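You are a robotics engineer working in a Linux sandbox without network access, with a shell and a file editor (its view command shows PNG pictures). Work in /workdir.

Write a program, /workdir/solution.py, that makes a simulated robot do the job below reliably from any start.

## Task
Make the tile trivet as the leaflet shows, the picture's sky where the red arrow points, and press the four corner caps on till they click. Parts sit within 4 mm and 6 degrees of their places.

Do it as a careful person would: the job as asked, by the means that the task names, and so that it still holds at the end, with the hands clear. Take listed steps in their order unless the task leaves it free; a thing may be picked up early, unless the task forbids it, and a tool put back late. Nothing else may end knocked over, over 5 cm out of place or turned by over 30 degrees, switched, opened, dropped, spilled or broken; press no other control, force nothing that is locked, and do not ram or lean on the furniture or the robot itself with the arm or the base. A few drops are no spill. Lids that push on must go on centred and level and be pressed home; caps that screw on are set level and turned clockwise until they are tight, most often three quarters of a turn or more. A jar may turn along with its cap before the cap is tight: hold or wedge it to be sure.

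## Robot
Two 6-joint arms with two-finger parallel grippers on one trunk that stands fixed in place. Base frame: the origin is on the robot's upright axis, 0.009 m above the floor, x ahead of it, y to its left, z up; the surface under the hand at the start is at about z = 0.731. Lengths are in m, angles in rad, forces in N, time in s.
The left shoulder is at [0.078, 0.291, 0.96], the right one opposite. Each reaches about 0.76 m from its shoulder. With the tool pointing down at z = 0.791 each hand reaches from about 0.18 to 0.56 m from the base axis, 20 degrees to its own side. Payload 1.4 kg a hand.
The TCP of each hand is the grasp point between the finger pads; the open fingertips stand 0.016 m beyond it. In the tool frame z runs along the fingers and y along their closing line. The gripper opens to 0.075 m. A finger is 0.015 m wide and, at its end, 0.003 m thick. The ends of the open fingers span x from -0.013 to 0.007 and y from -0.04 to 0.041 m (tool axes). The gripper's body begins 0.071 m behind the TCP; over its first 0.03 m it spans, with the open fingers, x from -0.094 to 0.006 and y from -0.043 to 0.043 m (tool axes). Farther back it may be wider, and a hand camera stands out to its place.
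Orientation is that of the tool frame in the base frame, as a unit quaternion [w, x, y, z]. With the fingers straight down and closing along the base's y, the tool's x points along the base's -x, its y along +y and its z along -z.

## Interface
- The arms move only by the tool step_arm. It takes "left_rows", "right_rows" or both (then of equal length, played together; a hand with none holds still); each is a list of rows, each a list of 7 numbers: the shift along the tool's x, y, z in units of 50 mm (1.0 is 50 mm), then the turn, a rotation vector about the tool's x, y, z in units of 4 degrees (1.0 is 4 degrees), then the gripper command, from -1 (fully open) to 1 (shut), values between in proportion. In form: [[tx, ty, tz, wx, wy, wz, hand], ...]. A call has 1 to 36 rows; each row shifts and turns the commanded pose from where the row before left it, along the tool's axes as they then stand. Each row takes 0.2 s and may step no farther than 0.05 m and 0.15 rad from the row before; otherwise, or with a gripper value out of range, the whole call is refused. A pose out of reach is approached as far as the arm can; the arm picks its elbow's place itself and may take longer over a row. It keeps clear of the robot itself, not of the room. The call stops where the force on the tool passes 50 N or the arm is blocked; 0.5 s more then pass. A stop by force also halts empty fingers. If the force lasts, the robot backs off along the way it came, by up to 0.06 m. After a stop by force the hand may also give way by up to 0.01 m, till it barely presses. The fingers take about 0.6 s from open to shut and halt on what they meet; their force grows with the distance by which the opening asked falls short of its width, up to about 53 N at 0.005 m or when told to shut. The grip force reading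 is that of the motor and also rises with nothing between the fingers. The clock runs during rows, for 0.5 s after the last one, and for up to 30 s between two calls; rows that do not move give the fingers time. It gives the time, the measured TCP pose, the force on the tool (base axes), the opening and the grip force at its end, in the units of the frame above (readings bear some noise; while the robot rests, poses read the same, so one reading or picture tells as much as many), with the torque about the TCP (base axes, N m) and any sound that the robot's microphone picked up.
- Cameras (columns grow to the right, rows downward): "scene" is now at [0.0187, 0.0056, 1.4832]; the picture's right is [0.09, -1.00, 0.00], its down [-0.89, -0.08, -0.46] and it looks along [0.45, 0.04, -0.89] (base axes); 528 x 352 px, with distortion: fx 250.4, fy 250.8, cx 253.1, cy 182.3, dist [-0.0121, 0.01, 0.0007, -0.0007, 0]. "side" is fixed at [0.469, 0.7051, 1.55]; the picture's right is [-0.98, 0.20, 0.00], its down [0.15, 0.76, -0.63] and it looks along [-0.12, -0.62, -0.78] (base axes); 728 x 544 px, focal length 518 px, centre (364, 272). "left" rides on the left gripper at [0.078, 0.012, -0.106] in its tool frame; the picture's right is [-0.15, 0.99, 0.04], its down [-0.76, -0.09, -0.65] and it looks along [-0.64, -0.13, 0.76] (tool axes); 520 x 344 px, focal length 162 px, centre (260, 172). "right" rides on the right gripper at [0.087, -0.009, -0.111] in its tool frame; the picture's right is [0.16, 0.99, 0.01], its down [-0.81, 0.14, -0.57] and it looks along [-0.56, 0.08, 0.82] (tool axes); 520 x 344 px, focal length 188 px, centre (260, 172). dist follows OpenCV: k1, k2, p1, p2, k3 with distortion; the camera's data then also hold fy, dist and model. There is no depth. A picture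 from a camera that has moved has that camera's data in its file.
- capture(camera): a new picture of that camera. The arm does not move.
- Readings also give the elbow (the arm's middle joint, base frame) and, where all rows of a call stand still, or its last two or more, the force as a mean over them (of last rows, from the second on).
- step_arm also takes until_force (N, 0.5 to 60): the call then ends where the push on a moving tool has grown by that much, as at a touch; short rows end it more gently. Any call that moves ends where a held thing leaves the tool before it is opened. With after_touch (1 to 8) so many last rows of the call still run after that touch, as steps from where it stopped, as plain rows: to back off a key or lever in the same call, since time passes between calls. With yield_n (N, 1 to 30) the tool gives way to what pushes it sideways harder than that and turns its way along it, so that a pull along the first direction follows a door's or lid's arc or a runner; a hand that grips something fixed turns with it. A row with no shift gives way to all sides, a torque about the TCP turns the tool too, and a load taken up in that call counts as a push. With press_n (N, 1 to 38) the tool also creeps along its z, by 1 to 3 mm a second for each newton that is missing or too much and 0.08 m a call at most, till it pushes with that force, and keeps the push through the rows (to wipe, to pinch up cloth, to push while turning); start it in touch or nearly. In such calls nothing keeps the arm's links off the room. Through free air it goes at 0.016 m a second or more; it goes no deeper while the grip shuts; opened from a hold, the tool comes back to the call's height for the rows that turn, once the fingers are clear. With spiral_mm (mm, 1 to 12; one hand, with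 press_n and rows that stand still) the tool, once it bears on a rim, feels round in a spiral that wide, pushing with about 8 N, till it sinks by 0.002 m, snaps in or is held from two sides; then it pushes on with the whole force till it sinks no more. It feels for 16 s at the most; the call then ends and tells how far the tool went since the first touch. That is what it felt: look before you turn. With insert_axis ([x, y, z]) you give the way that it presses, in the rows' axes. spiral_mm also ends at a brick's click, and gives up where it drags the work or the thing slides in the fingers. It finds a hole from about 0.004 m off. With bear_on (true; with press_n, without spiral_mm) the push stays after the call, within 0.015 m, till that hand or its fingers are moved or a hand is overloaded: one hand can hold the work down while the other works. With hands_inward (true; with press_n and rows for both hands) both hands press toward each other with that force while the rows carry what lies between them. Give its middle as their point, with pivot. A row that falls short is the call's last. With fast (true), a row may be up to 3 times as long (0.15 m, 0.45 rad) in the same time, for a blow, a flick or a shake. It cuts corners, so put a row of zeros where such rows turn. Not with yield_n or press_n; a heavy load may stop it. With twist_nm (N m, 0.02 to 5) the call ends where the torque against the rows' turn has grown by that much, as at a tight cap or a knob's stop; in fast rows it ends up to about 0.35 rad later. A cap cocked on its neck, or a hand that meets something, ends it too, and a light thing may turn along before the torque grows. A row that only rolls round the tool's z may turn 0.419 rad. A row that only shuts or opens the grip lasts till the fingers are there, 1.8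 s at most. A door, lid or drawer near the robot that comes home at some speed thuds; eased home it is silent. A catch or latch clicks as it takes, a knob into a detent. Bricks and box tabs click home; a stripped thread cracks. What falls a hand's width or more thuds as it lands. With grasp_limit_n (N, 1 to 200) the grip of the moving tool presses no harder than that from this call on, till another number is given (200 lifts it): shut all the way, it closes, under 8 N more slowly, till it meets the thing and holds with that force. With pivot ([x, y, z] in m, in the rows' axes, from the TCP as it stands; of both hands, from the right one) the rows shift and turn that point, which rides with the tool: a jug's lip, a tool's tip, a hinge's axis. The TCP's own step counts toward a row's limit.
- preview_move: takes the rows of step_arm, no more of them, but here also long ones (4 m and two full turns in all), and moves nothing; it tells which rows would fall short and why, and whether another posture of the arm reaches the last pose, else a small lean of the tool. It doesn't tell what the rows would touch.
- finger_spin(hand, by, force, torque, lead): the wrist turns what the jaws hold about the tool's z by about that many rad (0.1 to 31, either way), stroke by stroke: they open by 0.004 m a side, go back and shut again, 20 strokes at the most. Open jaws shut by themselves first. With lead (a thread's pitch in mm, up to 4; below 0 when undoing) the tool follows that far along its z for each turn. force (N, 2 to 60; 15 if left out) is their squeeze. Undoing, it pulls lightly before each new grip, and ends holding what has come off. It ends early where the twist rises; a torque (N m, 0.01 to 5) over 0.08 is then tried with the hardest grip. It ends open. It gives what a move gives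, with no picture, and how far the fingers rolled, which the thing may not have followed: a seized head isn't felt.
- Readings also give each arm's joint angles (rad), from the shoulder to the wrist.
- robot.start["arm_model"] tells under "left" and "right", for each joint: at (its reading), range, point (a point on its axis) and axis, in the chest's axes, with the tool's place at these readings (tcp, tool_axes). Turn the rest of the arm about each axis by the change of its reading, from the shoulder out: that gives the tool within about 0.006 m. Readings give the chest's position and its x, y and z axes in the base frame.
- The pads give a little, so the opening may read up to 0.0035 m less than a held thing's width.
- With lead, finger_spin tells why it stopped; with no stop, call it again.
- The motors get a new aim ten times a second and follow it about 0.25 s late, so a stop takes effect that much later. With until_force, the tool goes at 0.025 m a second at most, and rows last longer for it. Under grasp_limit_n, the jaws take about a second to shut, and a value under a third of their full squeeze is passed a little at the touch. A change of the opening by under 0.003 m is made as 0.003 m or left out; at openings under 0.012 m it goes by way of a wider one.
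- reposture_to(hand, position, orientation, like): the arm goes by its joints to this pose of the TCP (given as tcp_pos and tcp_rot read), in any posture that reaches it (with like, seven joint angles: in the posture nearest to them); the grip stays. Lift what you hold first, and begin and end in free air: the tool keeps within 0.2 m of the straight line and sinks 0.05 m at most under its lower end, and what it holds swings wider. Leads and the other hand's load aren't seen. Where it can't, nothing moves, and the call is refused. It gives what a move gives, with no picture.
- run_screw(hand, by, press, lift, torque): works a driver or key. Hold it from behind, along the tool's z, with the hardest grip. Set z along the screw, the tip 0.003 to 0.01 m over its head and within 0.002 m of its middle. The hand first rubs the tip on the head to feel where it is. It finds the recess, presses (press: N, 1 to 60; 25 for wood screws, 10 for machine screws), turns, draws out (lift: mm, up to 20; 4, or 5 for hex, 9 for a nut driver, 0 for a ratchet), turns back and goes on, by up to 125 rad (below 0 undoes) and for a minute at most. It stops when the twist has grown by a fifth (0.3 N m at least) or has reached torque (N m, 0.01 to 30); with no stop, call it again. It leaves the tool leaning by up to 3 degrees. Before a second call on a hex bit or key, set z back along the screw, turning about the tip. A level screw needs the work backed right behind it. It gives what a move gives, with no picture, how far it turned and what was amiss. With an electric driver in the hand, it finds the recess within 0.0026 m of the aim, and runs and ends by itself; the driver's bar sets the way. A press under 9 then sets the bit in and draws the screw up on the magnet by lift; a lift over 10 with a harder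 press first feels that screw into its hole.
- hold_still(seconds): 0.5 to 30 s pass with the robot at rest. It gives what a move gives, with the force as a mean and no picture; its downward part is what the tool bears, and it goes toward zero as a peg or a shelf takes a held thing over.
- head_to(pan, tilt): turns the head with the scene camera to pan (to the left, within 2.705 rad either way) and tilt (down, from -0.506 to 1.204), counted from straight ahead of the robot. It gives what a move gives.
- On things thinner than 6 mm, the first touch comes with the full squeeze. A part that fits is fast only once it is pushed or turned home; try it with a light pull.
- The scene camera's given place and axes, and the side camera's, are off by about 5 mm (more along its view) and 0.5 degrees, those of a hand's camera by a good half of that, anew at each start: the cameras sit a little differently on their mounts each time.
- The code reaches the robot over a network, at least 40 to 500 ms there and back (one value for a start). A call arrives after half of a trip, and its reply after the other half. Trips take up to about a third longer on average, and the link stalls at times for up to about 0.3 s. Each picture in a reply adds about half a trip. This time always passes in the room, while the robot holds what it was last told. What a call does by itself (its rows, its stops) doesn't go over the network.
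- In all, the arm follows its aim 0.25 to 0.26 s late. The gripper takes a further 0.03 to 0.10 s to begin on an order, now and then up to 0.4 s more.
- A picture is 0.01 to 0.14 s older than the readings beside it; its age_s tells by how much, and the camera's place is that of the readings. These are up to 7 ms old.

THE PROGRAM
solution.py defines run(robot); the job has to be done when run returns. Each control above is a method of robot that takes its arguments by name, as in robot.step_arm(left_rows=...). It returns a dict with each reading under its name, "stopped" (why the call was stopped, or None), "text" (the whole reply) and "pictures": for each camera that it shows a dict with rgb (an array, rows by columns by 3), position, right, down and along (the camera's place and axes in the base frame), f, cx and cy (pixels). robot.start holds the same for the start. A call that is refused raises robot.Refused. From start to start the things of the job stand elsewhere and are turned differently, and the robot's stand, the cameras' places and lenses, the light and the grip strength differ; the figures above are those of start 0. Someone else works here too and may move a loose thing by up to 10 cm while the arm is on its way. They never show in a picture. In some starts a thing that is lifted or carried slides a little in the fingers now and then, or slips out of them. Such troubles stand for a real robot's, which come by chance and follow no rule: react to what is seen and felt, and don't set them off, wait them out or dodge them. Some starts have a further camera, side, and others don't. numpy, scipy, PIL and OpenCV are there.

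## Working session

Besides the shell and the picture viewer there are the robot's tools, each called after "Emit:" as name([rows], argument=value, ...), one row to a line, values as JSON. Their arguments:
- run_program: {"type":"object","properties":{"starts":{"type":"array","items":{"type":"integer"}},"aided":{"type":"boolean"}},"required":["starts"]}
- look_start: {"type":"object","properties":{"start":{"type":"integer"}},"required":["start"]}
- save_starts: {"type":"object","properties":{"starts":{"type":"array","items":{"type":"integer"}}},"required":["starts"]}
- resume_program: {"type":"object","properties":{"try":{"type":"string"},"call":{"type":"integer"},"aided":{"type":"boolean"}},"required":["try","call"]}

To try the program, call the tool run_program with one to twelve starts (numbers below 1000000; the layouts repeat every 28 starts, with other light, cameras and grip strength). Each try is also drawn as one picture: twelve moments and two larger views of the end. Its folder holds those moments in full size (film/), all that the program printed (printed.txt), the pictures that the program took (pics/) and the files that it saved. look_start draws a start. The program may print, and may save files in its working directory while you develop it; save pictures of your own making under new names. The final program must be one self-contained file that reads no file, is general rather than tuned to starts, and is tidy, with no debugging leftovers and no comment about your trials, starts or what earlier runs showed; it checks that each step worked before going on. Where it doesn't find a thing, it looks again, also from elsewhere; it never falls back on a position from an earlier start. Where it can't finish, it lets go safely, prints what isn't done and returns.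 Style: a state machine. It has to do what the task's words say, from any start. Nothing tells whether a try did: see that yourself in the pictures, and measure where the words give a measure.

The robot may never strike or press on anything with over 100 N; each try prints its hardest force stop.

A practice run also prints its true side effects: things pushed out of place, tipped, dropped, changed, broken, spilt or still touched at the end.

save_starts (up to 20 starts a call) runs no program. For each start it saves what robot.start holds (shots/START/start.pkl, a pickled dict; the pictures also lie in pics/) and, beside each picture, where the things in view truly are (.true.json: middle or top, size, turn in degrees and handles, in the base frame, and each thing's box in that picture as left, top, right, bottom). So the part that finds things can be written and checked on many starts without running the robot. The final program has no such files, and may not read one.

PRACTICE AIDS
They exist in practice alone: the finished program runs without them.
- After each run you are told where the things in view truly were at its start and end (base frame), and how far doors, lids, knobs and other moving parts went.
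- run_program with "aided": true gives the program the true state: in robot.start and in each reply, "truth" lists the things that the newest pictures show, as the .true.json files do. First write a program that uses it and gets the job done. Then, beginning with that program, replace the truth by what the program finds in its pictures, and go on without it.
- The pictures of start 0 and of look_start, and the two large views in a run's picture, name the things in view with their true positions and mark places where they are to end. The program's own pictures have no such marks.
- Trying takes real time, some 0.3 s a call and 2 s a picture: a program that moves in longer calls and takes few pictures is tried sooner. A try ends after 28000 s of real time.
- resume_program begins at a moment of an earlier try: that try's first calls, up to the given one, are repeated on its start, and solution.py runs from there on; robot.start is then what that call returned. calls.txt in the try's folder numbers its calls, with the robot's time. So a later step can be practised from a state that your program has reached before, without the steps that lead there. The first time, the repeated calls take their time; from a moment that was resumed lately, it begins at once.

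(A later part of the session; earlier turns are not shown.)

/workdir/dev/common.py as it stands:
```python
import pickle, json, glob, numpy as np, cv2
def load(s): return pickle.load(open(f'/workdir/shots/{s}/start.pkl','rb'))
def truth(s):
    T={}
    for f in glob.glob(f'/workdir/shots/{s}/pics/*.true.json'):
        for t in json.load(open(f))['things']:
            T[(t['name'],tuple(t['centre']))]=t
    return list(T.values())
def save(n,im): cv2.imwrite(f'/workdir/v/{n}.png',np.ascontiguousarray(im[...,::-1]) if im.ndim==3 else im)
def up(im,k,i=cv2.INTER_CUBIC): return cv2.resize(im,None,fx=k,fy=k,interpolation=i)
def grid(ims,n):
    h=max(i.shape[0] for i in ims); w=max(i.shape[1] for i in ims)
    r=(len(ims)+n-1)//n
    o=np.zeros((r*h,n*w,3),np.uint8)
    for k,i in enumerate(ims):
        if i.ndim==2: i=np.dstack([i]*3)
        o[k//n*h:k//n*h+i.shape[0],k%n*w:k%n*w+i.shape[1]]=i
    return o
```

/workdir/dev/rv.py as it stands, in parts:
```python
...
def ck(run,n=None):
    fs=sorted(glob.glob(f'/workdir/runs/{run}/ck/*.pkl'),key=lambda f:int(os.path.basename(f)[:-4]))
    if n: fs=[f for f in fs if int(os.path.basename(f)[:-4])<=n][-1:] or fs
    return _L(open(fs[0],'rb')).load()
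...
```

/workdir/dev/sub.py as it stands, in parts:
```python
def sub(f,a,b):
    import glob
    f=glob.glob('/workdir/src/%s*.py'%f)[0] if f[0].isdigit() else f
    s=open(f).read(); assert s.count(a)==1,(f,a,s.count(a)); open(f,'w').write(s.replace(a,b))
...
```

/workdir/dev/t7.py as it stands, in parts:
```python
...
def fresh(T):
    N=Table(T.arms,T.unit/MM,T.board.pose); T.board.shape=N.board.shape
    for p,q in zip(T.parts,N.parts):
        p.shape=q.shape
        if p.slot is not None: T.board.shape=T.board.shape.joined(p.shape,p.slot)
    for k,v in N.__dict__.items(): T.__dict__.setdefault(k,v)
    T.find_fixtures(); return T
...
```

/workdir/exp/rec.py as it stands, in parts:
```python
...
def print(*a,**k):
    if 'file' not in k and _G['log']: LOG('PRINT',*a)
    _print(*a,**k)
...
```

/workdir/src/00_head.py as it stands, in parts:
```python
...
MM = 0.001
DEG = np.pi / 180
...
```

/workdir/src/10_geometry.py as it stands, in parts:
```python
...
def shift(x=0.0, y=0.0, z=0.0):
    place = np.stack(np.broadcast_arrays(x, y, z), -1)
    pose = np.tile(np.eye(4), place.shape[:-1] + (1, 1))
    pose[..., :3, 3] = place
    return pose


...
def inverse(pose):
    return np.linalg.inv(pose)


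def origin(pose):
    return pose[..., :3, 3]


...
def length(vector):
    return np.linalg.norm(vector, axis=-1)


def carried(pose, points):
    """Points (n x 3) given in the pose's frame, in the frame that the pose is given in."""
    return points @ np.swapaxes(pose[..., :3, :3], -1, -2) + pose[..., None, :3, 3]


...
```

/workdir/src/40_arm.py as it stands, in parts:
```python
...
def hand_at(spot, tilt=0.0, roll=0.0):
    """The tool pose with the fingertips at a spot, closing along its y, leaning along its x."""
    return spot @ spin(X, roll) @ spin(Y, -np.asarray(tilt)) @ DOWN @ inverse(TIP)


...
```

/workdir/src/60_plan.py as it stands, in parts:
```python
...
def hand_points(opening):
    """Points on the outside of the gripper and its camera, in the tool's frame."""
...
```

```bash
cd /workdir && cat src/70*.py src/75*.py
```

```text
# ---------------------------------------------------------------- handling

HEAD_TILT = 1.05
DRAG_FORCE = {"rail": 3.0, "tile": 3.0, "cap": 1.0}


class Handler:
    """Moves the arms over the table, and handles the loose parts."""

    def __init__(self, robot):
        self.robot = robot
        self.arms = [Arm(robot, side) for side in SHOULDERS]
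        self.arm = self.arms[0]  # the one at work
        self.table = None
        self.pan, self.scene_error = None, shift()

    def travel(self, arm, goal):
        """Takes the hand to the goal, round what may be tall and over all else."""
        table, path = self.table, arm.route(goal, 0)
        if table:
            points = hand_points(max(arm.width, arm.opening))
            if arm.load:
                points = np.r_[points, carried(arm.hold, arm.load.shape.underside)]
            paths = np.array([arm.route(goal, pull) for pull in np.linspace(0, 0.2, 6)])
            points = carried(paths, points)
            depth = table.walls[map_cells(points)].max(2)
            best = (np.maximum(depth.max(1) - depth[0, [0, -1]].max(), 4 * MM)
                    + 0.1 * (~arm.reaches(paths[:, 15:-15], -0.05)).mean(1)).argmin()
            ground = table.relief(arm.load)[map_cells(points[best])] + table.height
            lift = (ground + 0.01 - points[best, ..., 2]).max(1).clip(0, 0.12)
            path = raised(paths[best], ndimage.uniform_filter1d(ndimage.maximum_filter1d(lift, 25), 13))
        arm.follow(np.r_[straight(arm.pose, path[0]), path, straight(path[-1], goal)], 0.04)
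        arm.settle(goal, 6 * MM, most_strain=0.05)

    def park(self, arm):
        outward = np.sign(SHOULDERS[arm.side][1])
        aside = hand_at(level(0.2, 0.56 * outward, 0.96, 1.1 * outward))
        if length(origin(aside) - origin(arm.pose)) > 0.03:
            self.travel(arm, aside)

    def call(self, arm, goal):
        """Brings an arm to the goal with the other one out of the way."""
        self.park(next(other for other in self.arms if other is not arm))
        self.arm = arm
        self.travel(arm, goal)

    def overview(self, pan=0.0):
        """The scene camera's picture with both arms out of the way."""
        for arm in sorted(self.arms, key=lambda arm: -abs(arm.pose[1, 3])):
            self.park(arm)
        if pan != self.pan:
            self.robot.head_to(pan=pan, tilt=HEAD_TILT)
            self.pan = pan
        picture = self.robot.capture(camera="scene")["pictures"]["scene"]
        return View(picture, camera_pose(picture) @ self.scene_error)

    def locate(self, view, part, reach, least):
        """Measures a loose part in a hand camera's picture."""
        shape, finds = part.shape, []
        for rest in self.table.rests(part):
            guess, score = view.search(self.table.look_of(part), rest, reach + abs(rest - part.pose)[2, 3],
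                                       SMALL_TURNS[shape.kind], 1.5 * MM)
            pose, share = view.measure(shape, guess, self.table.solids(part))
            finds.append(((score + share) * (min(score, share) > 0.3) - 0.08 * bool(finds), pose))
        merit, pose = max(finds, key=lambda find: find[0])
        if merit < least:
            self.table.doubt(part)
            raise Setback(f"the {part.name} is not where it was seen")
        part.pose = pose

    def approach(self, move, opening):
        """Brings the hand just above its grasp on a loose part, steering by eye."""
        _, arm, part, grasp, _ = move
        arm.opening = opening
        self.call(arm, raised(part.pose @ grasp, HOVER))
        view = arm.look()
        if part.shape.kind == "tile":
            self.table.identify(view, part)
        self.locate(view, part, 0.025, 1.1)
        for attempt in range(5):
            if not arm.reaches(part.pose @ grasp, 0.01):
                break
            arm.go(raised(part.pose @ grasp, part.shape.size[2] + 5 * MM))
            self.locate(arm.look(), part, 0.01, 0.9)
            if length((origin(part.pose @ grasp) - origin(arm.pose))[:2]) < (2 + 0.4 * attempt) * MM:
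                return
        raise Setback(f"the hand does not get over the {part.name}")

    def touch_down(self, depth):
        """Lowers the hand until it rests lightly on something, about this far below."""
        arm = self.arm
        arm.nudge(-UP * (depth + 2 * MM))
        for _ in range(8):
            before = arm.pose[2, 3]
            arm.nudge(-UP * 2 * MM)
            if before - arm.pose[2, 3] < 0.5 * MM:
                return
        raise Setback("found nothing to rest on")

    def rise(self, height):
        self.arm.settle(raised(self.arm.pose, height), 5 * MM, most_strain=0.15)

    def let_go(self, room=6 * MM):
        arm = self.arm
        arm.grip(arm.width + room)
        arm.load = arm.hold = None
        self.rise(0.025)

    def pick(self, move):
        _, arm, part, grasp, _ = move
        self.approach(move, opening_for(part.shape))
        arm.settle(part.pose @ grasp, 1.2 * MM)
        arm.grip(0)
        if not part.shape.thinnest - 4 * MM < arm.width < 2 * part.shape.size[1] + 2 * MM:
            raise Setback(f"the fingers missed the {part.name}")
        along, _, deep = origin(inverse(arm.pose) @ part.pose) - origin(inverse(grasp))
        arm.load, arm.hold = part, shift(along, 0, deep) @ inverse(grasp)
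        part.score = FAIR_LIKENESS
        arm.go(raised(arm.pose, 0.02))
        self.check_hold(arm.look())

    def check_hold(self, view):
        """Measures how the part sits in the fingers."""
        arm, shape = self.arm, self.arm.load.shape
        if not arm.holds():
            raise Setback(f"the {arm.load.name} slipped out")
        turn, spread = np.arctan2(-arm.hold[1, 0], arm.hold[1, 1]), IN_HAND * OUTLINE_ONLY
        if shape.kind != "cap":
            turn, spread = np.round(turn / (90 * DEG)) * 90 * DEG, IN_HAND
        slides = shift(*combinations(np.arange(-12, 13) * MM, [-MM, 0, MM]))
        slides = slides[length(origin(slides)) < shape.size[0] / 3]
        pose, share = view.fit(shape, view.choose(shape, arm.pose @ slides @ arm.hold @ spin(Z, turn)), spread)
        if share > 0.4:
            arm.hold = inverse(arm.pose) @ pose @ spin(Z, -turn)
        elif shape.kind != "cap":  # a dark cap hardly stands out from the fingers
            raise Setback(f"the {arm.load.name} has shifted in the fingers")

    def put_down(self, goal):
        """Sets the held part on the table."""
        arm, part = self.arm, self.arm.load
        self.travel(arm, raised(goal @ inverse(arm.hold), HOVER))
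        if not arm.holds():
            raise Setback(f"the {part.name} slipped out")
        arm.go(raised(goal @ inverse(arm.hold), 4 * MM))
        height = (arm.pose @ arm.hold - goal)[2, 3]
        if height > 9 * MM and len(self.table.vain_tries) < 4:
            raise Setback(f"something lies under the {part.name}")
        self.touch_down(min(height, 4 * MM))
        part.pose = flat(arm.pose @ arm.hold, self.table.height)
        self.let_go()

    def cap_top(self, part):
        """The way that a loose cap's top points, from two low views; None if these do not tell."""
        table, (radius, _, height) = self.table, part.shape.size
        sides = np.arange(0, 360, 15) * DEG
        attitudes = spin(Z, np.r_[0, 0, sides]) @ spin(Y, np.r_[0, np.pi, 0 * sides + np.pi / 2])
        bodies = carried(attitudes, part.shape.edges[:, :3] - UP * height / 2)
        hands = hand_at(level(*origin(part.pose), sides) @ shift(-0.075, 0, 0.015), -50 * DEG)
        costs = np.array([effort(table, table.relief(), arm, raised(hands, -8 * MM), 0) for arm in self.arms])
        costs = costs[..., None] + costs[:, None] + 10 * np.cos(sides[:, None] - sides) ** 2
        if costs.min() > AWKWARD_GRASP:
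            return None
        which, *pair = np.unravel_index(costs.argmin(), costs.shape)
        arm, fits = self.arms[which], 0
        for hand in hands[pair]:
            arm.opening = 0
            self.call(arm, raised(hand, HOVER))
            arm.settle(hand, 3 * MM)
            view = arm.look()
            fits += view.coverage(np.concatenate([scale * bodies for scale in (0.85, 0.92, 1, 1.08)])
                                  + origin(part.pose) + UP * radius).reshape(4, -1).max(0) / 2
            self.rise(HOVER)
        return attitudes[fits.argmax(), :3, 2] if fits.max() > 0.7 else None

    def drag(self, move):
        """Slides a part along with the shut fingers bearing on it."""
        _, arm, part, touch, goal = move
        way = origin(goal) - origin(part.pose)
        self.approach(move, 0)
        arm.settle(raised(part.pose @ touch, 8 * MM), 2 * MM)
        arm.go(part.pose @ touch)
        self.table.vain_tries.append(arm.pose)  # should the part stay where it is
        arm.press(DRAG_FORCE[part.shape.kind])
        arm.nudge(way * (1 + 4 * MM / length(way)))
        arm.press(0)
        part.pose, part.score = flat(shift(*way) @ part.pose, goal[2, 3]), GOOD_LIKENESS
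        self.rise(0.03)
# ---------------------------------------------------------------- building

MOST_PECKS = 20
PROBE_HEIGHT, PROBE_GIVE = 0.012, 1.7 * MM


class Builder(Handler):
    """Fits the parts to the board."""

    def sight_board(self, view):
        """The board's pose as the working arm's camera sees it now."""
        arm, board = self.arm, self.table.board
        others = [(arm.load.shape, arm.pose @ arm.hold)] if arm.load else []
        pose, share = view.measure(board.shape, board.pose, others)
        for enough, *scope in (0.78, 0.03, SMALL_TURNS["board"], 2 * MM), (0.5, 0.14, WIDE_TURNS, 4 * MM):
            if share < enough:
                guess, _ = view.search(board.shape, board.pose, *scope)
                pose, share = max((pose, share), view.measure(board.shape, guess, others),
                                  key=lambda found: found[1])
        moved = length(origin(pose) - origin(board.pose))
        if share >= 0.5:
            board.pose = flat(pose, board.pose[2, 3])
        if share < 0.5 or moved > 0.04:
            raise Setback("the board is not where it was")
        return pose

    def hand_to(self, arm, hand, opening):
        """Lowers the empty hand to a pose on the board; returns that pose in the base frame."""
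        arm.opening = opening
        self.call(arm, raised(self.table.board.pose @ hand, 0.022))
        hand = self.sight_board(arm.look()) @ hand
        arm.settle(raised(hand, 0.014), 2.5 * MM)
        arm.settle(hand, 1.4 * MM)
        return hand

    def fingers_to(self, spot, turns=(0, 180), pressing=False):
        """Brings the handier arm's shut fingers to a spot on the board, a flat side toward its y."""
        turn, tilt, roll = combinations(np.array(turns) * DEG, BUILD_TILTS, np.array([-10, 0, 10]) * DEG)
        hands = hand_at(spot @ spin(Z, turn) @ shift(z=7 * MM * np.abs(np.sin(tilt))), tilt, roll)
        poses = self.table.board.pose @ hands
        costs = np.array([effort(self.table, self.table.fixtures, arm, poses, 0)
                          + 0.2 * length(arm.joints_for(poses) - arm.joints) + 2 * (arm is not self.arm)
                          + (tilt / 0.3) ** 2 + (roll / 0.12) ** 2 + pressing * pressing_cost(arm, poses)
                          for arm in self.arms])
        if np.isinf(costs.min()):
            raise Setback("the board is out of reach")
        which, best = np.unravel_index(costs.argmin(), costs.shape)
        return self.hand_to(self.arms[which], hands[best], 0)

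    def probe(self, above):
        """Presses down from a pose just above a face; returns how much higher that is than thought."""
        self.arm.nudge(-2 * PROBE_HEIGHT * UP)
        gap = PROBE_HEIGHT + PROBE_GIVE - (above - self.arm.pose)[2, 3]
        self.rise(0.025)
        return gap

    def gauge(self, arm):
        """Sets the fingertips on the bare board, to learn how far they stand out."""
        x, y, turn, tilt = combinations([-0.06, 0, 0.06], [-0.04, 0, 0.04], np.arange(0, 360, 30) * DEG,
                                        BUILD_TILTS)
        hands = hand_at(level(x, y, PROBE_HEIGHT + 7 * MM * np.abs(np.sin(tilt)), turn), tilt)
        cost = effort(self.table, self.table.relief(), arm, self.table.board.pose @ hands, 0) + (tilt / 0.2) ** 2
        if cost.min() < AWKWARD_GRASP:
            gap = self.probe(self.hand_to(arm, hands[cost.argmin()], 0))
            arm.overhang = np.clip(arm.overhang + 0.9 * gap, -8 * MM, 8 * MM)

    def tow(self, move):
        """Pulls the board along the table by one of its pegs."""
        arm = move.arm
        self.hand_to(arm, move.grasp, 0.02)
        arm.grip(0)
        if not 2 * MM < arm.width < 0.01:
            raise Setback("the fingers missed the peg")
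        goal = move.goal @ move.grasp
        strain = arm.settle(raised(goal, arm.pose[2, 3] - goal[2, 3]), 5 * MM, most_strain=0.1)
        arm.nudge(-0.8 * strain, 0.01)
        self.let_go(0.025)

    def align(self, goal, tolerance):
        """Steers the held part to a pose over the board by eye; returns the board's pose."""
        arm = self.arm
        for attempt in range(10):
            view = arm.look()
            self.check_hold(view)
            board = self.sight_board(view)
            if self.miss(board @ goal) < tolerance * (1 + 0.15 * attempt):
                return board
            self.steer(board @ goal, tolerance, 2)
        raise Setback(f"the {arm.load.name} does not come to rest over its place")

    def steer(self, place, tolerance, tries):
        """Brings the held part to a place by the arm's readings."""
        for _ in range(tries):
            if self.miss(place) > tolerance:
                self.arm.go(place @ inverse(self.arm.hold))

    def offset(self, place):
        """How far the two ends of the held part are from a place, in its axes."""
        ends = np.outer([-1, 1], [self.arm.load.shape.size[0], 0, 0])
        return carried(inverse(place) @ self.arm.pose @ self.arm.hold, ends) - ends

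    def miss(self, place):
        return length(self.offset(place) * [1, 1, 0.4]).max()

    def release(self, slot):
        """Lets go of the held part on the board."""
        self.arm.load.pose = flat(self.arm.pose @ self.arm.hold, (self.table.board.pose @ slot)[2, 3])
        self.let_go()

    def thread(self, slot):
        """Lowers the held rail onto its pegs; returns its slot's pose in the base frame."""
        arm = self.arm
        peg_top = PEG_HEIGHT * self.table.unit - arm.load.shape.boxes[-1, 0, 2]
        for _ in range(4):
            place = self.align(raised(slot, peg_top + 4 * MM), 0.9 * MM) @ slot
            arm.nudge(-UP * 0.015, 0.004)
            for radius in 4 * MM, 7 * MM, 10 * MM, 13 * MM:
                if self.offset(place)[:, 2].max() > peg_top - 5 * MM:
                    arm.stir(radius)
            if self.offset(place)[:, 2].max() < peg_top - 5 * MM:
                return place
            arm.nudge(UP * 0.014)
        raise Setback("the rail does not go onto its pegs")

    def fit_rail(self, part, slot):
        """Threads a rail onto its two pegs, presses it down and feels that it is."""
        place = self.thread(slot)
        tiled = any(other.shape.kind == "tile" for other in self.table.built())
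        self.touch_down(max(self.offset(place)[:, 2].mean() - tiled * TILE_HEIGHT * self.table.unit, 0))
        self.release(slot)
        for along in 0, 0.7, -0.7, 0:
            top = slot @ shift(*part.shape.size * [along, 0, 1])
            gap = self.probe(self.fingers_to(raised(top, PROBE_HEIGHT), range(0, 360, 30)))
            if along == 0 and abs(gap) < 3.3 * MM:
                return
        raise Setback("the rail does not go all the way down")

    def push_tile(self, slot, turn, way):
        """Pushes a tile home along its y, turned by turn, from this far out."""
        spot = slot @ spin(Z, turn) @ shift(0, -TILE_WIDTH / 2 * self.table.unit - way - 0.011, 3 * MM)
        self.fingers_to(spot)
        direction = (self.table.board.pose @ spot)[:3, 1]
        self.arm.nudge(direction * (way + 0.014))
        self.arm.nudge(-direction * 0.011)
        self.rise(0.025)

    def misplacement(self, view, board, part, slot):
        """How far a tile lies from its slot (x, y and turn), and how sure that is."""
        whole, place = self.table.board.shape, board @ slot
        guess, score = view.search(whole.joined(part.shape, slot).excerpt(part.shape, slot), place,
                                   0.015, SMALL_TURNS["tile"], 1.5 * MM)
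        pose, share = view.measure(part.shape, guess)
        return between(place, pose if share > 0.7 else guess)[[0, 1, 5]], score

    def true_up(self, part, slot):
        """Looks at a tile on the board and pushes it until it sits in its slot."""
        for tolerance in np.array([1.8, 2.2, 2.6, 3, 3.5]) * MM:
            view = self.arm.look()
            (x, y, turn), score = self.misplacement(view, self.sight_board(view), part, slot)
            if score < FAIR_LIKENESS:
                break
            if max(abs(x), abs(y), abs(turn) * 0.04) < tolerance:
                return
            if x > tolerance and slot[0, 3] < TILE_WIDTH * self.table.unit:
                self.push_tile(slot @ shift(0, y), np.pi / 2, x)
            else:
                self.push_tile(slot, 0, max(-y, 0) + 2 * MM)
        raise Setback(f"the {part.name} is not in its place")

    def slide_in(self, start, way):
        """Slides a row's last tile up along the right rail, past its neighbour's corner."""
        arm, right, up = self.arm, start[:3, 0], start[:3, 1]
        for sideways in np.array([9, -4, -2, -2, 6, 4]) * MM:
            arm.nudge(right * sideways)
            arm.nudge(up * 0.02)
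            if self.offset(start)[:, 1].mean() > 0.012:
                arm.nudge(up * (way - 0.02))
                return
            arm.nudge(-up * 0.02)
        raise Setback("the row's last tile does not go in")

    def lay_tile(self, part, slot):
        """Sets a tile against its neighbour or rail, short of its place, and pushes it home."""
        column, start = round(slot[0, 3] / (TILE_WIDTH * self.table.unit) + 1.5), entry(part.shape, slot)
        self.align(raised(start, 0.019), 2 * MM)
        board = self.align(raised(start, 2.5 * MM), 1.3 * MM)
        if column == 3:
            self.slide_in(board @ start, (slot - start)[1, 3] - LAST_PUSH)
        else:
            self.arm.nudge(board[:3, 0] * -9 * MM)
        self.touch_down(1 * MM)
        _, y, height = self.offset(board @ slot).mean(0)
        if height > 5 * MM:
            raise Setback(f"the {part.name} rests on something")
        self.release(slot)
        self.push_tile(slot, 0, -y)
        if column == 2:
            self.push_tile(slot, np.pi / 2, 0)
        self.true_up(part, slot)

    def peck(self, slot):
        """Dabs the held cap down where its peg most likely is, until it drops over it."""
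        arm, hover, on_top = self.arm, shift(z=0.012), 6.5 * MM
        grid = np.arange(-4.5, 5, 0.5) * MM
        spots = np.c_[tuple(combinations(grid, grid))]
        chance = 1 / (1 + (length(spots) / (3 * MM)) ** 2) ** 2
        for attempt in range(MOST_PECKS):
            if attempt % 4 == 0:
                place = self.align(slot @ hover, 1.5 * MM) @ slot
            aim = place @ shift(*spots[chance.argmax()])
            self.steer(aim @ hover, 0.9 * MM, 4)
            arm.go(raised(aim, 2 * MM) @ inverse(arm.hold), 0.004)
            chance *= 1 - 0.8 * np.exp(-(length(spots - self.offset(place).mean(0)[:2]) / (1.8 * MM)) ** 2)
            arm.press(4)
            x, y, height = self.offset(place).mean(0)
            if arm.clicked or height < on_top - 3.5 * MM and np.hypot(x, y) < 6 * MM and arm.holds():
                return
            on_top = np.clip(height, on_top, 0.01)
            arm.press(0)
            arm.nudge(origin(hover))
        raise Setback("the cap does not go onto its peg")

    def press_cap(self, part, slot):
        """Sets a cap on its peg and presses it, at last from on top, until it clicks."""
        self.arm.clicked = False
        self.peck(slot)
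        clicked = self.arm.press_home()
        self.release(slot)
        for _ in range(2):
            if not clicked:
                self.fingers_to(raised(slot, part.shape.size[2] + 4 * MM), range(0, 360, 30), pressing=True)
                self.arm.clicked = False
                clicked = self.arm.press_home()
                self.rise(0.025)
        if not clicked:
            raise Setback("the cap does not click")
```

```bash
cd /workdir && cat src/80*.py src/90*.py build.py; ls dev exp runs
```

```text
# ---------------------------------------------------------------- the job

MOST_SETBACKS, MOST_MOVES, MOST_INSPECTIONS = 12, 50, 4  # for one step of the leaflet


def lookouts(arm, board):
    """Poses well above the table from which the arm's camera sees the board, the best first."""
    random = np.random.default_rng(1)
    x, y, z, turn, tilt, roll = random.uniform([-0.2, -0.2, 0.07, -2.6, -0.3, -0.45],
                                               [0.06, 0.2, 0.18, 2.6, 0.7, 0.45], (8000, 6)).T
    poses = hand_at(shift(*origin(board)) @ level(x, y, z, turn), tilt, roll)
    poses = poses[arm.reaches(poses, 0.1)]
    hand = carried(poses, hand_points(0))
    poses = poses[(hand[..., 0].min(1) > 0.22) & (hand[..., 0].max(1) < board[0, 3] + 0.12)
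                  & (hand[..., 2].min(1) > board[2, 3] + 0.06)]
    marks = carried(board, np.c_[tuple(combinations(np.linspace(-0.1, 0.1, 7), np.linspace(-0.08, 0.08, 5), 0))])
    arm.grip(0)
    shown = arm.look().shows(carried(arm.pose @ inverse(poses), marks)).mean(1)
    sight = origin(poses @ arm.mount) - origin(board)
    good = (shown > 0.8) & (length(sight) < 0.33) & (sight[:, 2] > 0.6 * length(sight))
    if not good.any():
        raise Setback("the board is too far away to look at")
    return poses[good][(length(sight) + length(sight[:, :2]) - 10 * shown)[good].argsort()]


def varied(arm, poses, count):
    """So many of the poses, with postures as different as can be."""
    joints = arm.joints_for(poses) * [3, 2, 1.5, 1.5, 2, 0.8]
    chosen = [length(joints - joints.mean(0)).argmin()]
    while len(chosen) < count:
        chosen.append(length(joints[:, None] - joints[chosen]).min(1).argmax())
    return poses[sorted(chosen, key=lambda index: joints[index, 5])]


class Job(Builder):
    """The state machine. Each state is a method that returns the next one, or None at the end."""

    def __init__(self, robot):
        super().__init__(robot)
        self.steps, self.done = leaflet(MM), []
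        self.move, self.ungauged, self.maybe_fallen = None, list(self.arms), []
        self.setbacks = self.moves = self.unseen = self.inspections_due = 0

    def run(self, state):
        while state:
            try:
                state = state()
            except (Setback, self.robot.Refused) as trouble:
                print("Setback:", trouble)
                self.setbacks += 1
                state = self.recover if self.setbacks < MOST_SETBACKS else self.give_up

    def measure_up(self):
        """Finds the board, and from views of it the kit's scale and the arms' errors."""
        scene = self.overview([0.0, 0.0, 0.4, -0.4][self.setbacks % 4])
        face = TABLE_HEIGHT + BOARD_HEIGHT * MM
        eye, seen = origin(scene.pose), find_board(scene, board_shape(1), face)
        scale = (eye[2] - face) / (eye[2] - seen[2, 3])
        board = rough = level(*eye + scale * (origin(seen) - eye), heading(seen))
        looks = []
        for arm in self.arms:
            for pose in varied(arm, lookouts(arm, board), 12 + self.setbacks):
                self.call(arm, pose)
                view = arm.look()
                looks.append((arm, arm.joints, arm.mount, view))
        scene = self.overview(self.pan)
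        if length(between(seen, find_board(scene, board_shape(1), face))[[0, 1, 5]] * [1, 1, 0.1]) > 3 * MM:
            raise Setback("the board was moved")
        for least in 1, 3, 8:  # each round makes the board easier to find in the next
            board, factor = calibrate(sightings_in(looks, board_shape(scale), board, least), rough)
        table = Table(self.arms, scale * factor, board)
        self.scene_error = (inverse(scene.pose) @ board
                            @ inverse(find_board(scene, table.board.shape, face)) @ scene.pose)
        table.find_surface(self.overview())
        self.table, self.steps, self.setbacks = table, leaflet(table.unit), 0
        return self.survey

    def survey(self):
        """Brings the knowledge of the table up to date."""
        if not self.steps:
            return self.finish
        table, view = self.table, self.overview()
        table.review(view, undisturbed=not self.setbacks)
        table.discover([view], GOOD_LIKENESS)
        self.unseen = min(self.unseen, len(table.missing()))
        return self.plan if self.wanted() and len(table.missing()) == self.unseen else self.look_around

    def look_around(self):
        """Searches for missing parts from elsewhere: with the head turned, then with the hands."""
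        table = self.table
        views = [self.overview(pan) for pan in (0.55, -0.55, 0.0)][::-1]
        table.discover(views, GOOD_LIKENESS)
        if table.missing():
            for arm in self.arms:
                arm.opening, outward = 0, np.sign(SHOULDERS[arm.side][1])
                for y in 0.58, 0.36, 0.12:
                    self.call(arm, hand_at(level(0.32, y * outward, table.height + 0.13, 1.2 * outward)))
                    views.append(arm.look())
            table.discover(views + [self.view_board()], FAIR_LIKENESS)
        self.unseen = len(table.missing())
        return self.plan

    def plan(self):
        """Chooses the next move: first room and reach for the board, then the leaflet's step."""
        table = self.table
        self.moves += 1
        if self.moves > MOST_MOVES:
            return self.give_up
        if self.ungauged:
            return self.feel_board
        board, reserved = table.board.pose, False
        in_the_way = table.lying_in(table.area([table.board], -6 * MM))
        if not in_the_way and step_costs(table, self.steps, board[None]).max() > AWKWARD_SLOT:
            self.move, swept = best_tow(table, self.steps)
            if self.move.cost < 0:
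                board, reserved, in_the_way = self.move.goal, swept, table.lying_in(swept)
                if not in_the_way:
                    return self.move_board
        parts = in_the_way or self.wanted()
        if not parts:
            raise Setback(f"no {self.steps[0][0]} in sight")
        if not in_the_way and self.inspections_due and self.laid_tiles() and self.steps[0][0] != "cap":
            return self.inspect
        options, slots = [], dict(self.steps[::-1])
        for part in parts:
            if not in_the_way:
                options.append((best_build(table, part, slots[part.name]), self.build))
            if min((move.cost for move, _ in options), default=np.inf) > DETOUR_COST:
                options.append((best_detour(table, part, slots[part.name], board, reserved), self.move_over))
        if all(hard_to_grasp(table, part) for part in parts):
            options += [(best_drag(table, part), self.draw_in) for part in parts]
        self.move, state = min(options, key=lambda option: option[0].cost)
        if self.move.cost > HOPELESS:
            self.table.doubt(self.move.part)
            raise Setback(f"cannot get at the {self.move.part.name}")
        return self.right_cap if state == self.build and self.move.part in self.maybe_fallen else state

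    def feel_board(self):
        if self.setbacks < 3:
            self.gauge(self.ungauged[-1])
        self.ungauged.pop()
        return self.survey

    def move_board(self):
        self.tow(self.move)
        self.table.board.pose = self.move.goal
        return self.survey

    def draw_in(self):
        self.drag(self.move)
        return self.survey

    def move_over(self):
        self.pick(self.move)
        self.put_down(self.move.goal)
        return self.survey

    def right_cap(self):
        """Sees how a cap lies and turns it toward upright; short of room, moves it elsewhere first."""
        table, part = self.table, self.move.part
        top = self.cap_top(part)
        if top is not None and top[2] > 0.5:
            self.maybe_fallen.remove(part)
            return self.build
        if top is not None:
            self.move = best_turn(table, part, top)
        if top is None or self.move.cost > AWKWARD_GRASP:
            self.move = best_detour(table, part, self.steps[0][1], table.board.pose,
                                    table.area([table.board, part], 0.07) | (MAP_X < 0.28))
        return self.move_over

    def build(self):
        """Does the leaflet's next step."""
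        _, arm, part, _, goal = self.move
        board = self.table.board
        slot = inverse(board.pose) @ goal
        self.pick(self.move)
        self.travel(arm, raised(goal @ inverse(arm.hold), 0.036))
        self.inspections_due = MOST_INSPECTIONS
        {"rail": self.fit_rail, "tile": self.lay_tile, "cap": self.press_cap}[part.shape.kind](part, slot)
        self.done.append((self.steps.pop(0), part, board.shape))
        part.slot, board.shape = slot, board.shape.joined(part.shape, slot)
        self.setbacks = self.moves = 0
        self.table.vain_tries.clear()
        if part.shape.kind != "tile" or len(self.laid_tiles()) % 4:
            self.inspections_due = 0  # only after a setback or a full row
        return self.survey

    def inspect(self):
        """Looks over the laid tiles; one that has shifted is pushed back, one that is gone laid anew."""
        self.inspections_due -= 1
        board, (gone, shifted) = self.table.board, self.faults()
        in_front = [part for part in self.laid_tiles()[-4:] if part in shifted]
        if gone:
            while gone[0].slot is not None:
                step, part, board.shape = self.done.pop()
                part.slot = None
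                self.steps.insert(0, step)
        elif in_front:
            self.true_up(in_front[0], in_front[0].slot)
        else:
            self.inspections_due = 0
        return self.survey

    def recover(self):
        """Gets the working hand empty and clear of the work."""
        arm, table = self.arm, self.table
        if table is None:
            return self.measure_up
        table.vain_tries.append(arm.pose)
        if self.move and self.move.part.name == "cap":
            self.maybe_fallen = [part for part in table.parts if part.name == "cap"]
        if arm.holds():
            self.rise(0.03)
            places, cramped = resting_places(table, arm.load)
            hands = places @ inverse(arm.hold)
            cost = (effort(table, table.relief(arm.load), arm, hands, arm.width + JAW_ROOM) + cramped
                    + mistrust(table, hands) + 5 * length(origin(places) - origin(arm.pose)))
            self.put_down(places[cost.argmin()])
        elif arm.pose[2, 3] < table.height + 0.12:
            self.let_go()
        arm.load = arm.hold = None
        return self.survey

    def finish(self):
        """Takes a last look at the trivet and clears the hands."""
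        self.overview()
        for part in self.faults()[0]:
            print("Not done: the", part.name, "is out of its place")
        self.overview()

    def give_up(self):
        print("Not done:", ", ".join(name for name, _ in self.steps))
        for leave in self.recover, self.overview:
            try:
                leave()
            except (Setback, self.robot.Refused) as trouble:
                print("While clearing the hands:", trouble)

    def wanted(self):
        """The loose parts that would do for the next step."""
        return [part for part in self.table.loose() if part.name == self.steps[0][0]]

    def laid_tiles(self):
        return [part for part in self.table.built() if part.shape.kind == "tile"]

    def view_board(self):
        """A picture of the whole board from the nearer hand."""
        board = self.table.board.pose
        arm = min(self.arms, key=lambda arm: length(origin(board) - SHOULDERS[arm.side]))
        self.park(arm)
        self.call(arm, lookouts(arm, board)[0])
        return arm.look()

    def faults(self):
        """The laid tiles that are gone, and those that have shifted."""
        view = self.view_board()
        board, gone, shifted = self.sight_board(view), [], []
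        for part in self.laid_tiles():
            (x, y, turn), score = self.misplacement(view, board, part, part.slot)
            if score < 0.3:
                gone.append(part)
            elif np.hypot(x, y) > 4 * MM or abs(turn) > 6.5 * DEG:
                shifted.append(part)
        return gone, shifted
def run(robot):
    job = Job(robot)
    job.run(job.measure_up)
import glob,sys
parts=[open(f).read().strip('\n') for f in sorted(glob.glob('/workdir/src/*.py'))]
for n in sys.argv[1:]:
    parts.append("RESUME=('%s',%s)"%tuple(n.split(':')) if ':' in n else open(f'/workdir/exp/{n}.py').read())
open('/workdir/solution.py','w').write('\n\n\n'.join(parts)+'\n')
compile(open('/workdir/solution.py').read(),'solution.py','exec')
dev:
b1.py
b2.py
b3.py
b4.py
c1.py
cal.py
cal0.pkl
cal10.pkl
cal10.py
cal2.py
cal21.pkl
cal3.py
cal4.py
cal5.py
cal6.py
cal7.pkl
cal7.py
cal8.py
cal9.py
caps.py
common.py
d7.pkl
end.py
fine.py
fine2.py
gapstat.py
j1.py
j2.py
j3.py
j4.py
j5.py
j6.py
k1.pkl
k1.py
k2.py
k3.py
lib.py
m1.py
m2.py
m3.py
m4.py
m5.py
m6.py
p1.py
p2.py
p3.py
p4.py
pic.npy
picture2.txt
replay.py
rv.py
s0.pkl
s10.pkl
s21.pkl
show.py
sub.py
t1.py
t10.py
t11.py
t12.py
t13.py
t2.py
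t3.py
t4.py
t5.py
t6.py
t7.py
t8.py
t9.py
tex.py
tex2.py
tr.py
w.py

exp:
base.py
e1.py
e10.py
e2.py
e3.py
e4.py
e5.py
e6.py
e7.py
e8.py
e9.py
over.py
rec.py

runs:
003_start0
004_start0
004_start10
004_start21
005_start10
005_start21
006_start21
007_start21
008_start21
009_start21
010_start21
011_start15
012_start15
013_start15
014_start15
014_start21
015_start15
016_start15
017_start0
017_start18
018_start13
018_start18
018_start3
018_start5
019_start1
019_start11
019_start12
019_start14
019_start2
019_start4
019_start6
019_start7
019_start8
019_start9
020_start16
020_start17
020_start19
020_start20
020_start22
020_start23
020_start24
020_start25
020_start26
020_start27
021_start25
021_start7
022_start13
022_start14
022_start22
022_start3
023_start13
023_start14
023_start22
023_start3
024_start14
024_start3
025_start13
025_start18
026_start40
026_start43
026_start51
026_start53
026_start55
026_start57
```

```bash
cd /workdir && cat exp/rec.py exp/e10.py; cat dev/rv.py dev/show.py dev/t13.py dev/t7.py dev/sub.py lg sm
```

```text
# ---- development wrapper: trace, record, checkpoints
import pickle as _pk, os as _os, time as _tm, sys as _sys
np.set_printoptions(precision=1,suppress=True,linewidth=250)
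_U=np.repeat([MM,DEG],3)
class _Rec:
    def __init__(s,robot,n=0):
        s.r=robot; s.start=robot.start; s.Refused=robot.Refused; s.n=n; s.t=0; s.last={}
        s.f=open('rec.pkl','wb'); s.keep('start',{},robot.start)
    def keep(s,name,k,r):
        q={a:b for a,b in r.items() if a not in('pictures',)}
        q['pictures']={c:{a:b for a,b in p.items() if a!='rgb'} for c,p in (r.get('pictures') or {}).items()}
        if name=='capture':
            for c,p in r['pictures'].items(): q['pictures'][c]['png']=cv2.imencode('.png',np.asarray(p['rgb']))[1]
        _pk.dump((s.n,name,k,q),s.f); s.f.flush()
    def __getattr__(s,name):
        def f(**k):
            s.n+=1; r=getattr(s.r,name)(**k); s.t=r.get('time_s',s.t); s.keep(name,k,r)
            if name!='capture': s.last=r
            ex=[l for l in r.get('text','').split('\n') if any(w in l for w in('sound','click','thud','heard'))]
            if r.get('stopped') or ex: LOG('  !!',r.get('stopped'),ex)
            return r
        return f
_G={'log':None,'rob':None,'depth':0,'draw':None}
def LOG(*a):
    print(_G['rob'].n,' '*_G['depth'],*[round(float(x),2) if isinstance(x,(float,np.floating)) else x for x in a],file=_G['log'],flush=True)
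def _wrap(cls,name,pre=None,post=None):
    if not hasattr(cls,name): return
    f=getattr(cls,name)
    def g(s,*a,**k):
        if pre: pre(s,*a,**k)
        _G['depth']+=1
        try: r=f(s,*a,**k)
        finally: _G['depth']-=1
        if post: post(r,s,*a,**k)
        return r
    g.__name__=name; setattr(cls,name,g)
def _fitlog(r,v,sh,g,*a,**k):
    LOG('fit',sh.kind,between(g,r[0])/_U,r[1])
    e=sh.edges_from(origin(inverse(r[0])@v.pose)); P=carried(r[0],e[:,:3])
    with open('fits.pkl','ab') as f: _pk.dump((_G['rob'].n,sh.kind,v.pixels(P).astype(np.float32),v.shows(P),v.pose,g,r[0],sh.unit,sh.size),f)
_wrap(View,'fit',post=_fitlog)
_wrap(View,'search',post=lambda r,v,sh,g,*a:v.pose[2,3]<1.3 and a[-1]!=3*MM and LOG('search',sh.kind,(between(g,r[0])/_U)[[0,1,5]],r[1]))
def _looklog(v,a):
    with open('looks.pkl','ab') as f: _pk.dump((_G['rob'].n,a.side,v.pose,a.pose,a.width),f)
_wrap(Arm,'look',post=_looklog)
def _n0(s,*a,**k): s._p=s.pose
_wrap(Arm,'nudge',_n0,lambda r,s,v,*a,**k:LOG('nudge',v/MM,k or '','->',(origin(s.pose)-origin(s._p))/MM,between(s._p,s.pose)[3:]/DEG,np.array(r[s.side+'_contact_force'])))
_wrap(Arm,'go',_n0,lambda r,s,g,*a,**k:LOG('go',(origin(g)-origin(s._p))/MM,'left',(origin(g)-origin(s.pose))/MM,between(s.pose,g)[3:]/DEG))
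_wrap(Arm,'grip',_n0,lambda r,s,o,**k:LOG('grip',o/MM,s.width/MM,(origin(s.pose)-origin(s._p))/MM))
_wrap(Handler,'travel',lambda s,a,g,*r,**k:LOG('travel',a.side,origin(g)/MM,a.joints_for(g)))
for _n in 'pick put_down let_go touch_down align fit_rail lay_tile push_tile press_cap fingers_to tow drag thread peck true_up view_board'.split():
    _wrap(Job,_n,lambda s,*a,_n=_n,**k:LOG(_n))
_wrap(Job,'offset',post=lambda r,*a:LOG('offset',r.ravel()/MM))
_wrap(Job,'misplacement',post=lambda r,s,v,b,p,sl:LOG('MISPL',p.name,r[0]/[MM,MM,DEG],r[1]))
_wrap(Arm,'press',_n0,lambda r,s,f:LOG('press',f,(origin(s.pose)-origin(s._p))/MM,between(s._p,s.pose)[3:]/DEG,np.array(_G['rob'].last[s.side+'_contact_force']),s.width/MM,s.clicked))
_wrap(Job,'probe',post=lambda r,s,a:LOG('GAP',s.arm.side,r/MM))
_wrap(Job,'cap_top',post=lambda r,s,p:LOG('TOP',r,origin(p.pose)/MM))
def _cov(r,v,b):
    f=r.reshape(4,-1).max(0); LOG('COVER up %.2f inv %.2f side %.2f %d'%(f[0],f[1],f[2:].max(),15*f[2:].argmax()))
    with open('cover.pkl','ab') as fl: _pk.dump((_G['rob'].n,v.pose,b.mean((0,1))),fl)
_wrap(View,'coverage',post=_cov)
_wrap(Arm,'stir',_n0,lambda r,s,f:LOG('stir',f/MM,(origin(s.pose)-origin(s._p))/MM))
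def _d0(T,*a): T._m=T.missing()
def _d1(r,T,v,least):
    m=T._m; del T._m
    if m: LOG('FOUND',len(v),least,'; '.join(p.name.replace('tile ','t').replace(' of row ','r')+(' none' if p.pose is None else ' %d,%d,%d %d %.2f'%(*(origin(p.pose)-UP*T.height)/MM,heading(p.pose)/DEG,p.score)) for p in m))
_wrap(Table,'discover',_d0,_d1)
_cal=calibrate
def calibrate(si,b):
    r=_cal(si,b); LOG('CAL',origin(r[0])/MM,r[1],[len(v) for v in si.values()])
    for a in si: LOG('CAL',a.side,a.errors/ERROR_SPREAD)
    return r
def _state(name):
    def pre(s):
        LOG('STATE',name,s.steps[0][0] if s.steps else '','t=%d real=%d'%(_G['rob'].t,_tm.time()-_G['t0']))
        if name in('build','move_over','draw_in','move_board'): c=s.move; LOG('STATE  move',c.cost,c.arm.side,c.part.name,origin(c.part.pose)[:2]/MM,round(heading(c.part.pose)/DEG),'->',origin(c.goal)[:2]/MM,round(heading(c.goal)/DEG),'tilt',np.arcsin(c.grasp[2,0])/DEG)
        if name=='plan':
            _os.makedirs('ck',exist_ok=True)
            with open('ck/%d.pkl'%_G['rob'].n,'wb') as f: _P(f).dump({k:v for k,v in s.__dict__.items() if k not in('move',)})
    return pre
class _P(_pk.Pickler):
    def persistent_id(s,o):
        if o is _G['rob']: return 'robot'
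        if isinstance(o,type) and globals().get(o.__name__) is o: return o.__name__
class _L(_pk.Unpickler):
    def persistent_load(s,i): return _G['rob'] if i=='robot' else globals()[i]
for _n in 'measure_up survey plan move_over build recover inspect move_board draw_in right_cap feel_board look_around finish give_up'.split(): _wrap(Job,_n,_state(_n))
_print=print
def print(*a,**k):
    if 'file' not in k and _G['log']: LOG('PRINT',*a)
    _print(*a,**k)
RESUME=None
def run(robot):
    _G['log']=open('log.txt','w'); _G['t0']=_tm.time(); _G['rob']=rob=_Rec(robot,RESUME[1] if RESUME else 0)
    job=Job(rob); _G['job']=job
    if RESUME:
        job.__dict__.update(_L(open('/workdir/runs/%s/ck/%d.pkl'%RESUME,'rb')).load())
        T=job.table; N=Table(T.arms,T.unit/MM,T.board.pose); T.board.shape=N.board.shape
        for p,q in zip(T.parts,N.parts):
            p.shape=q.shape
            for k,v in q.__dict__.items(): p.__dict__.setdefault(k,v)
            if p.slot is not None: T.board.shape=T.board.shape.joined(p.shape,p.slot)
        for k,v in N.__dict__.items(): T.__dict__.setdefault(k,v)
        if 'after_resume' in globals(): return after_resume(job)
    job.run(job.plan if RESUME else job.measure_up)
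# ---- practice only: let parts fall over the board, to test the recovery
_rng=np.random.default_rng(); _dropped=set()
_build=Job.build
def build(s):
    _,arm,part,_,goal=s.move
    last_rail=part.shape.kind=='rail' and len(s.steps)==5
    if part in _dropped or part.shape.kind=='rail' or _rng.random()>(0.65 if part.shape.kind=='tile' else 1):
        _dropped.add(part); return _build(s)
    _dropped.add(part); s.pick(s.move)
    r=_rng.choice([0.006,0.02,0.05]); off=level(*_rng.normal(0,r,2),0,_rng.normal(0,10*r))
    g=raised(goal@off@inverse(arm.hold),0.04)
    if not arm.reaches(g): g=raised(goal@inverse(arm.hold),0.04)
    s.travel(arm,g); arm.grip(arm.width+0.01)
    LOG('DROP',part.name,origin(off)/MM,heading(off)/DEG)
    raise Setback('drop')
Job.build=build
_p2=print
def print(*a,**k):
    if 'file' in k or not str(a[0]).startswith('Setback'): _p2(*a,**k)
    else: LOG('PRINT',*a)
from lib import *
from replay import records,pic,stream,dots
class _L(pickle.Unpickler):
    def persistent_load(s,i): return None if i=='robot' else globals()[i]
def ck(run,n=None):
    fs=sorted(glob.glob(f'/workdir/runs/{run}/ck/*.pkl'),key=lambda f:int(os.path.basename(f)[:-4]))
    if n: fs=[f for f in fs if int(os.path.basename(f)[:-4])<=n][-1:] or fs
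    return _L(open(fs[0],'rb')).load()
class Cam:
    def capture(s,camera): return {'pictures':{camera:s.p}}
def views(run):
    """call -> View (with .tool, .side)"""
    J=ck(run); arms={a.side:a for a in J['arms']}; out={}; cam=Cam()
    for n,name,k,r in records(run):
        if name=='step_arm':
            for s,a in arms.items():
                if s+'_rows' in k: a.note(r)
        if name=='capture':
            c,cam.p=pic(r)
            if c in arms: a=arms[c]; a.robot=cam; v=a.look(); v.tool=a.pose; v.width=a.width
            else: v=View(cam.p,camera_pose(cam.p)@J['scene_error'])
            v.side=c; v.truth=r.get('truth'); out[n]=v
    return out
def rect(v,plane,x0,x1,y0,y1,unit,k=8,tick=5):
    im=v.from_above(plane,np.arange(x0,x1,1/k)*unit,-np.arange(-y1,-y0,1/k)*unit)[0].clip(0,255).astype(np.uint8)
    for x in range(-(-x0//tick)*tick,x1,tick):
        for y in range(-(-y0//tick)*tick,y1,tick): cv2.circle(im,((x-x0)*k,(y1-y)*k),2 if x%10==0 and y%10==0 else 1,(0,255,0),-1)
        if x%10==0: cv2.putText(im,str(x),((x-x0)*k-12,12),0,.4,(255,255,0))
    return im
def over(v,items,crop=(0,0,520,344),z=2):
    im=up(v.rgb.astype(np.uint8)[crop[1]:crop[3],crop[0]:crop[2]],z)
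    for i,(sh,p) in enumerate(items):
        P=carried(p,sh.edges_from(origin(inverse(p)@v.pose))[:,:3]); dots(im,v.pixels(P)[v.shows(P)],np.array(crop),z,[(0,255,0),(0,200,255),(255,0,255)][i%3])
    return im
"""show.py RUN:call[:x0,y0,x1,y1] ... -> v/a.png (3 columns of 520x344)"""
from rv import *
ims=[];C={}
for a in sys.argv[1:]:
    a=a.split(':'); run=a[0] or run
    if run not in C: C[run]={n:pic(r)[1]['rgb'] for n,name,k,r in records(run) if name=='capture' and any(':%d'%n in b for b in sys.argv)}
    im=np.asarray(C[run][int(a[1])])
    if len(a)>2: x0,y0,x1,y1=map(int,a[2].split(',')); im=im[y0:y1,x0:x1]
    im=cv2.resize(im,(520,344),interpolation=cv2.INTER_CUBIC); cv2.putText(im,a[1],(4,16),0,.55,(255,255,0),2); ims.append(im)
n=min(3,len(ims)); ims+=[0*ims[0]]*(-len(ims)%n)
cv2.imwrite('/workdir/v/a.png',np.vstack([np.hstack(ims[i:i+n]) for i in range(0,len(ims),n)])[...,::-1])
from t7 import *
for run,c in ('026_start40',1169),('026_start40',130),('026_start53',1060),('026_start53',130):
    J=ck(run,c); T=fresh(J['table']); H=Job.__new__(Job); H.__dict__.update(J); H.maybe_fallen=[]; H.inspections_due=0; H.ungauged=[]; t=time.time()
    print(step_costs(T,H.steps,T.board.pose[None]).ravel().round(1))
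    s=H.plan(); m=H.move; print(s.__name__,m.part.name,round(m.cost,1),m.arm.side,origin(m.goal),m.arm.joints_for(m.goal@m.grasp),'%.1fs'%(time.time()-t))
J=ck('026_start40',1520); T=fresh(J['table']); a=T.arms[0]
h=hand_at(shift(-0.075,0,0.015),-50*DEG); print(origin(h@a.mount),carried(h,hand_points(0))[:,2].min())
p=T.loose()[0]
for top in [0,0,-1],[1,0,0],[0,1,0],[-1,0,0],[0,-1,0]:
    m=best_turn(T,p,np.array(top)); print(origin(p.pose),top,round(m.cost,1),m.arm.side,origin(m.goal),(m.goal@inverse(p.pose))[:3,:3]@top)
from rv import *
import sys
def fresh(T):
    N=Table(T.arms,T.unit/MM,T.board.pose); T.board.shape=N.board.shape
    for p,q in zip(T.parts,N.parts):
        p.shape=q.shape
        if p.slot is not None: T.board.shape=T.board.shape.joined(p.shape,p.slot)
    for k,v in N.__dict__.items(): T.__dict__.setdefault(k,v)
    T.find_fixtures(); return T
if __name__=='__main__':
  for run,calls,name in ('023_start13',(715,717,725,727,739,741,759,699,701),'tile 4 of row 2'),('018_start13',(577,579,596,598),'tile 1 of row 2'):
    V=views(run)
    for c in calls:
        J=ck(run,c); T=fresh(J['table']); p=[p for p in T.parts if p.name==name][0]; v=V[c]
        H=Job.__new__(Job); H.__dict__.update(J); H.ungauged=[]; t=time.time(); n=len(T.rests(p))
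        try: H.locate(v,p,0.025)
        except Setback as e: print(c,e); continue
        q=p.pose; print(c,n,np.round((origin(q)-UP*T.height)/MM),np.round(q[2,:2]/DEG),'%.1fs'%(time.time()-t),end=' ')
        if run[:3]=='023':
            s=H.plan(); m=H.move; print(s.__name__,round(m.cost,1),np.round(easiest_grasp(T,p,q[None]),1),np.round(origin(inverse(T.board.pose)@q)/MM),np.round(origin(inverse(T.board.pose)@m.goal)/MM),end='')
        print()
def sub(f,a,b):
    import glob
    f=glob.glob('/workdir/src/%s*.py'%f)[0] if f[0].isdigit() else f
    s=open(f).read(); assert s.count(a)==1,(f,a,s.count(a)); open(f,'w').write(s.replace(a,b))
def span(f,a,b,new):
    import glob
    f=glob.glob('/workdir/src/%s*.py'%f)[0] if f[0].isdigit() else f
    s=open(f).read(); assert s.count(a)==1,(f,a,s.count(a)); i=s.index(a); j=s.index(b,i+1) if b else len(s); open(f,'w').write(s[:i]+new+s[j:])
#!/bin/bash
# lg RUN from to [grep]
awk -v a=${2:-0} -v b=${3:-99999} '$1>=a && $1<=b' /workdir/runs/$1/log.txt | sed 's/  */ /g; s/\[ /[/g; s/ \]/]/g; s/-0\.\([] ]\)/0\1/g; s/\.\([] ]\)/\1/g' | grep -E "${4:-.}" | cut -c1-200
#!/bin/bash
# sm RUN from to : very compact story
./lg $1 ${2:-0} ${3:-99999} 'STATE (move_o|draw|look|insp|build|give)|DROP|PRINT|FOUND' | sed -E 's/ t=.*//; s/STATE //; s/PRINT Setback: /! /; s/tile ([1-4]) of row ([1-3])/t\1r\2/g; s/the //g; s/ is not where it was seen/ notthere/; s/(move_over|draw_in|look_around|inspect) .*/\1/' | grep -v '! drop' | cut -c1-75 | tr '\n' ';'; echo
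```

```bash
cd /workdir/dev && cat lib.py && cat > t14.py <<'EOF'
from t7 import *
J=ck('026_start40',1520); T=fresh(J['table'])
for a in T.arms:
  for tilt in 30,40,50,60:
    for dx in 0.03,0.05,0.075:
        h=hand_at(shift(dx,0,0.015),tilt*DEG); cam=h@a.mount
        loc=origin(inverse(cam)@shift(z=0.006))
        print(a.side,tilt,dx,np.round(origin(cam)/MM),round(carried(h,hand_points(0))[:,2].min()/MM),np.round(loc[:2]/loc[2]*175+[260,172]),round(length(loc)/MM))
EOF
python t14.py
```

```text
import glob,sys,os,pickle,json,time
for _f in sorted(glob.glob('/workdir/src/*.py')): exec(compile(open(_f).read(),_f,'exec'))
from common import load,truth,save,up,grid
np.set_printoptions(precision=2,suppress=True,linewidth=200)
left 30 0.03 [-105.    9.   79.] 11 [244. 129.] 128
left 30 0.05 [-85.   9.  79.] 11 [239. 110.] 112
left 30 0.075 [-60.   9.  79.] 11 [229.  73.] 95
left 40 0.03 [-114.    9.   54.] 11 [244. 134.] 124
left 40 0.05 [-94.   9.  54.] 11 [240. 121.] 106
left 40 0.075 [-69.   9.  54.] 11 [231.  95.] 85
left 50 0.03 [-119.    9.   29.] 10 [245. 141.] 121
left 50 0.05 [-99.   9.  29.] 10 [241. 135.] 102
left 50 0.075 [-74.   9.  29.] 10 [234. 122.] 78
left 60 0.03 [-119.    9.    3.] -14 [246. 148.] 119
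left 60 0.05 [-99.   9.   3.] -14 [243. 150.] 99
left 60 0.075 [-74.   9.   3.] -14 [238. 153.] 75
right 30 0.03 [-107.   -5.   82.] 11 [267. 146.] 131
right 30 0.05 [-87.  -5.  82.] 11 [270. 127.] 116
right 30 0.075 [-62.  -5.  82.] 11 [274.  94.] 98
right 40 0.03 [-116.   -5.   58.] 11 [267. 151.] 127
right 40 0.05 [-96.  -5.  58.] 11 [269. 138.] 109
right 40 0.075 [-71.  -5.  58.] 11 [274. 113.] 88
right 50 0.03 [-122.   -5.   31.] 10 [267. 157.] 124
right 50 0.05 [-102.   -5.   31.] 10 [269. 150.] 105
right 50 0.075 [-77.  -5.  31.] 10 [272. 137.] 81
right 60 0.03 [-122.   -5.    5.] -14 [266. 164.] 122
right 60 0.05 [-102.   -5.    5.] -14 [268. 165.] 102
right 60 0.075 [-77.  -5.   5.] -14 [270. 166.] 77
```

```bash
cd /workdir/dev && python - <<'EOF'
from sub import *
sub('70',"shift(-0.075, 0, 0.015), -50 * DEG)","shift(0.075, 0, 0.015), 50 * DEG)")
EOF
python show.py 025_start18:1606 :1647 026_start40:1243 :1246 :1329 :1352
```

```text
(no output)
```

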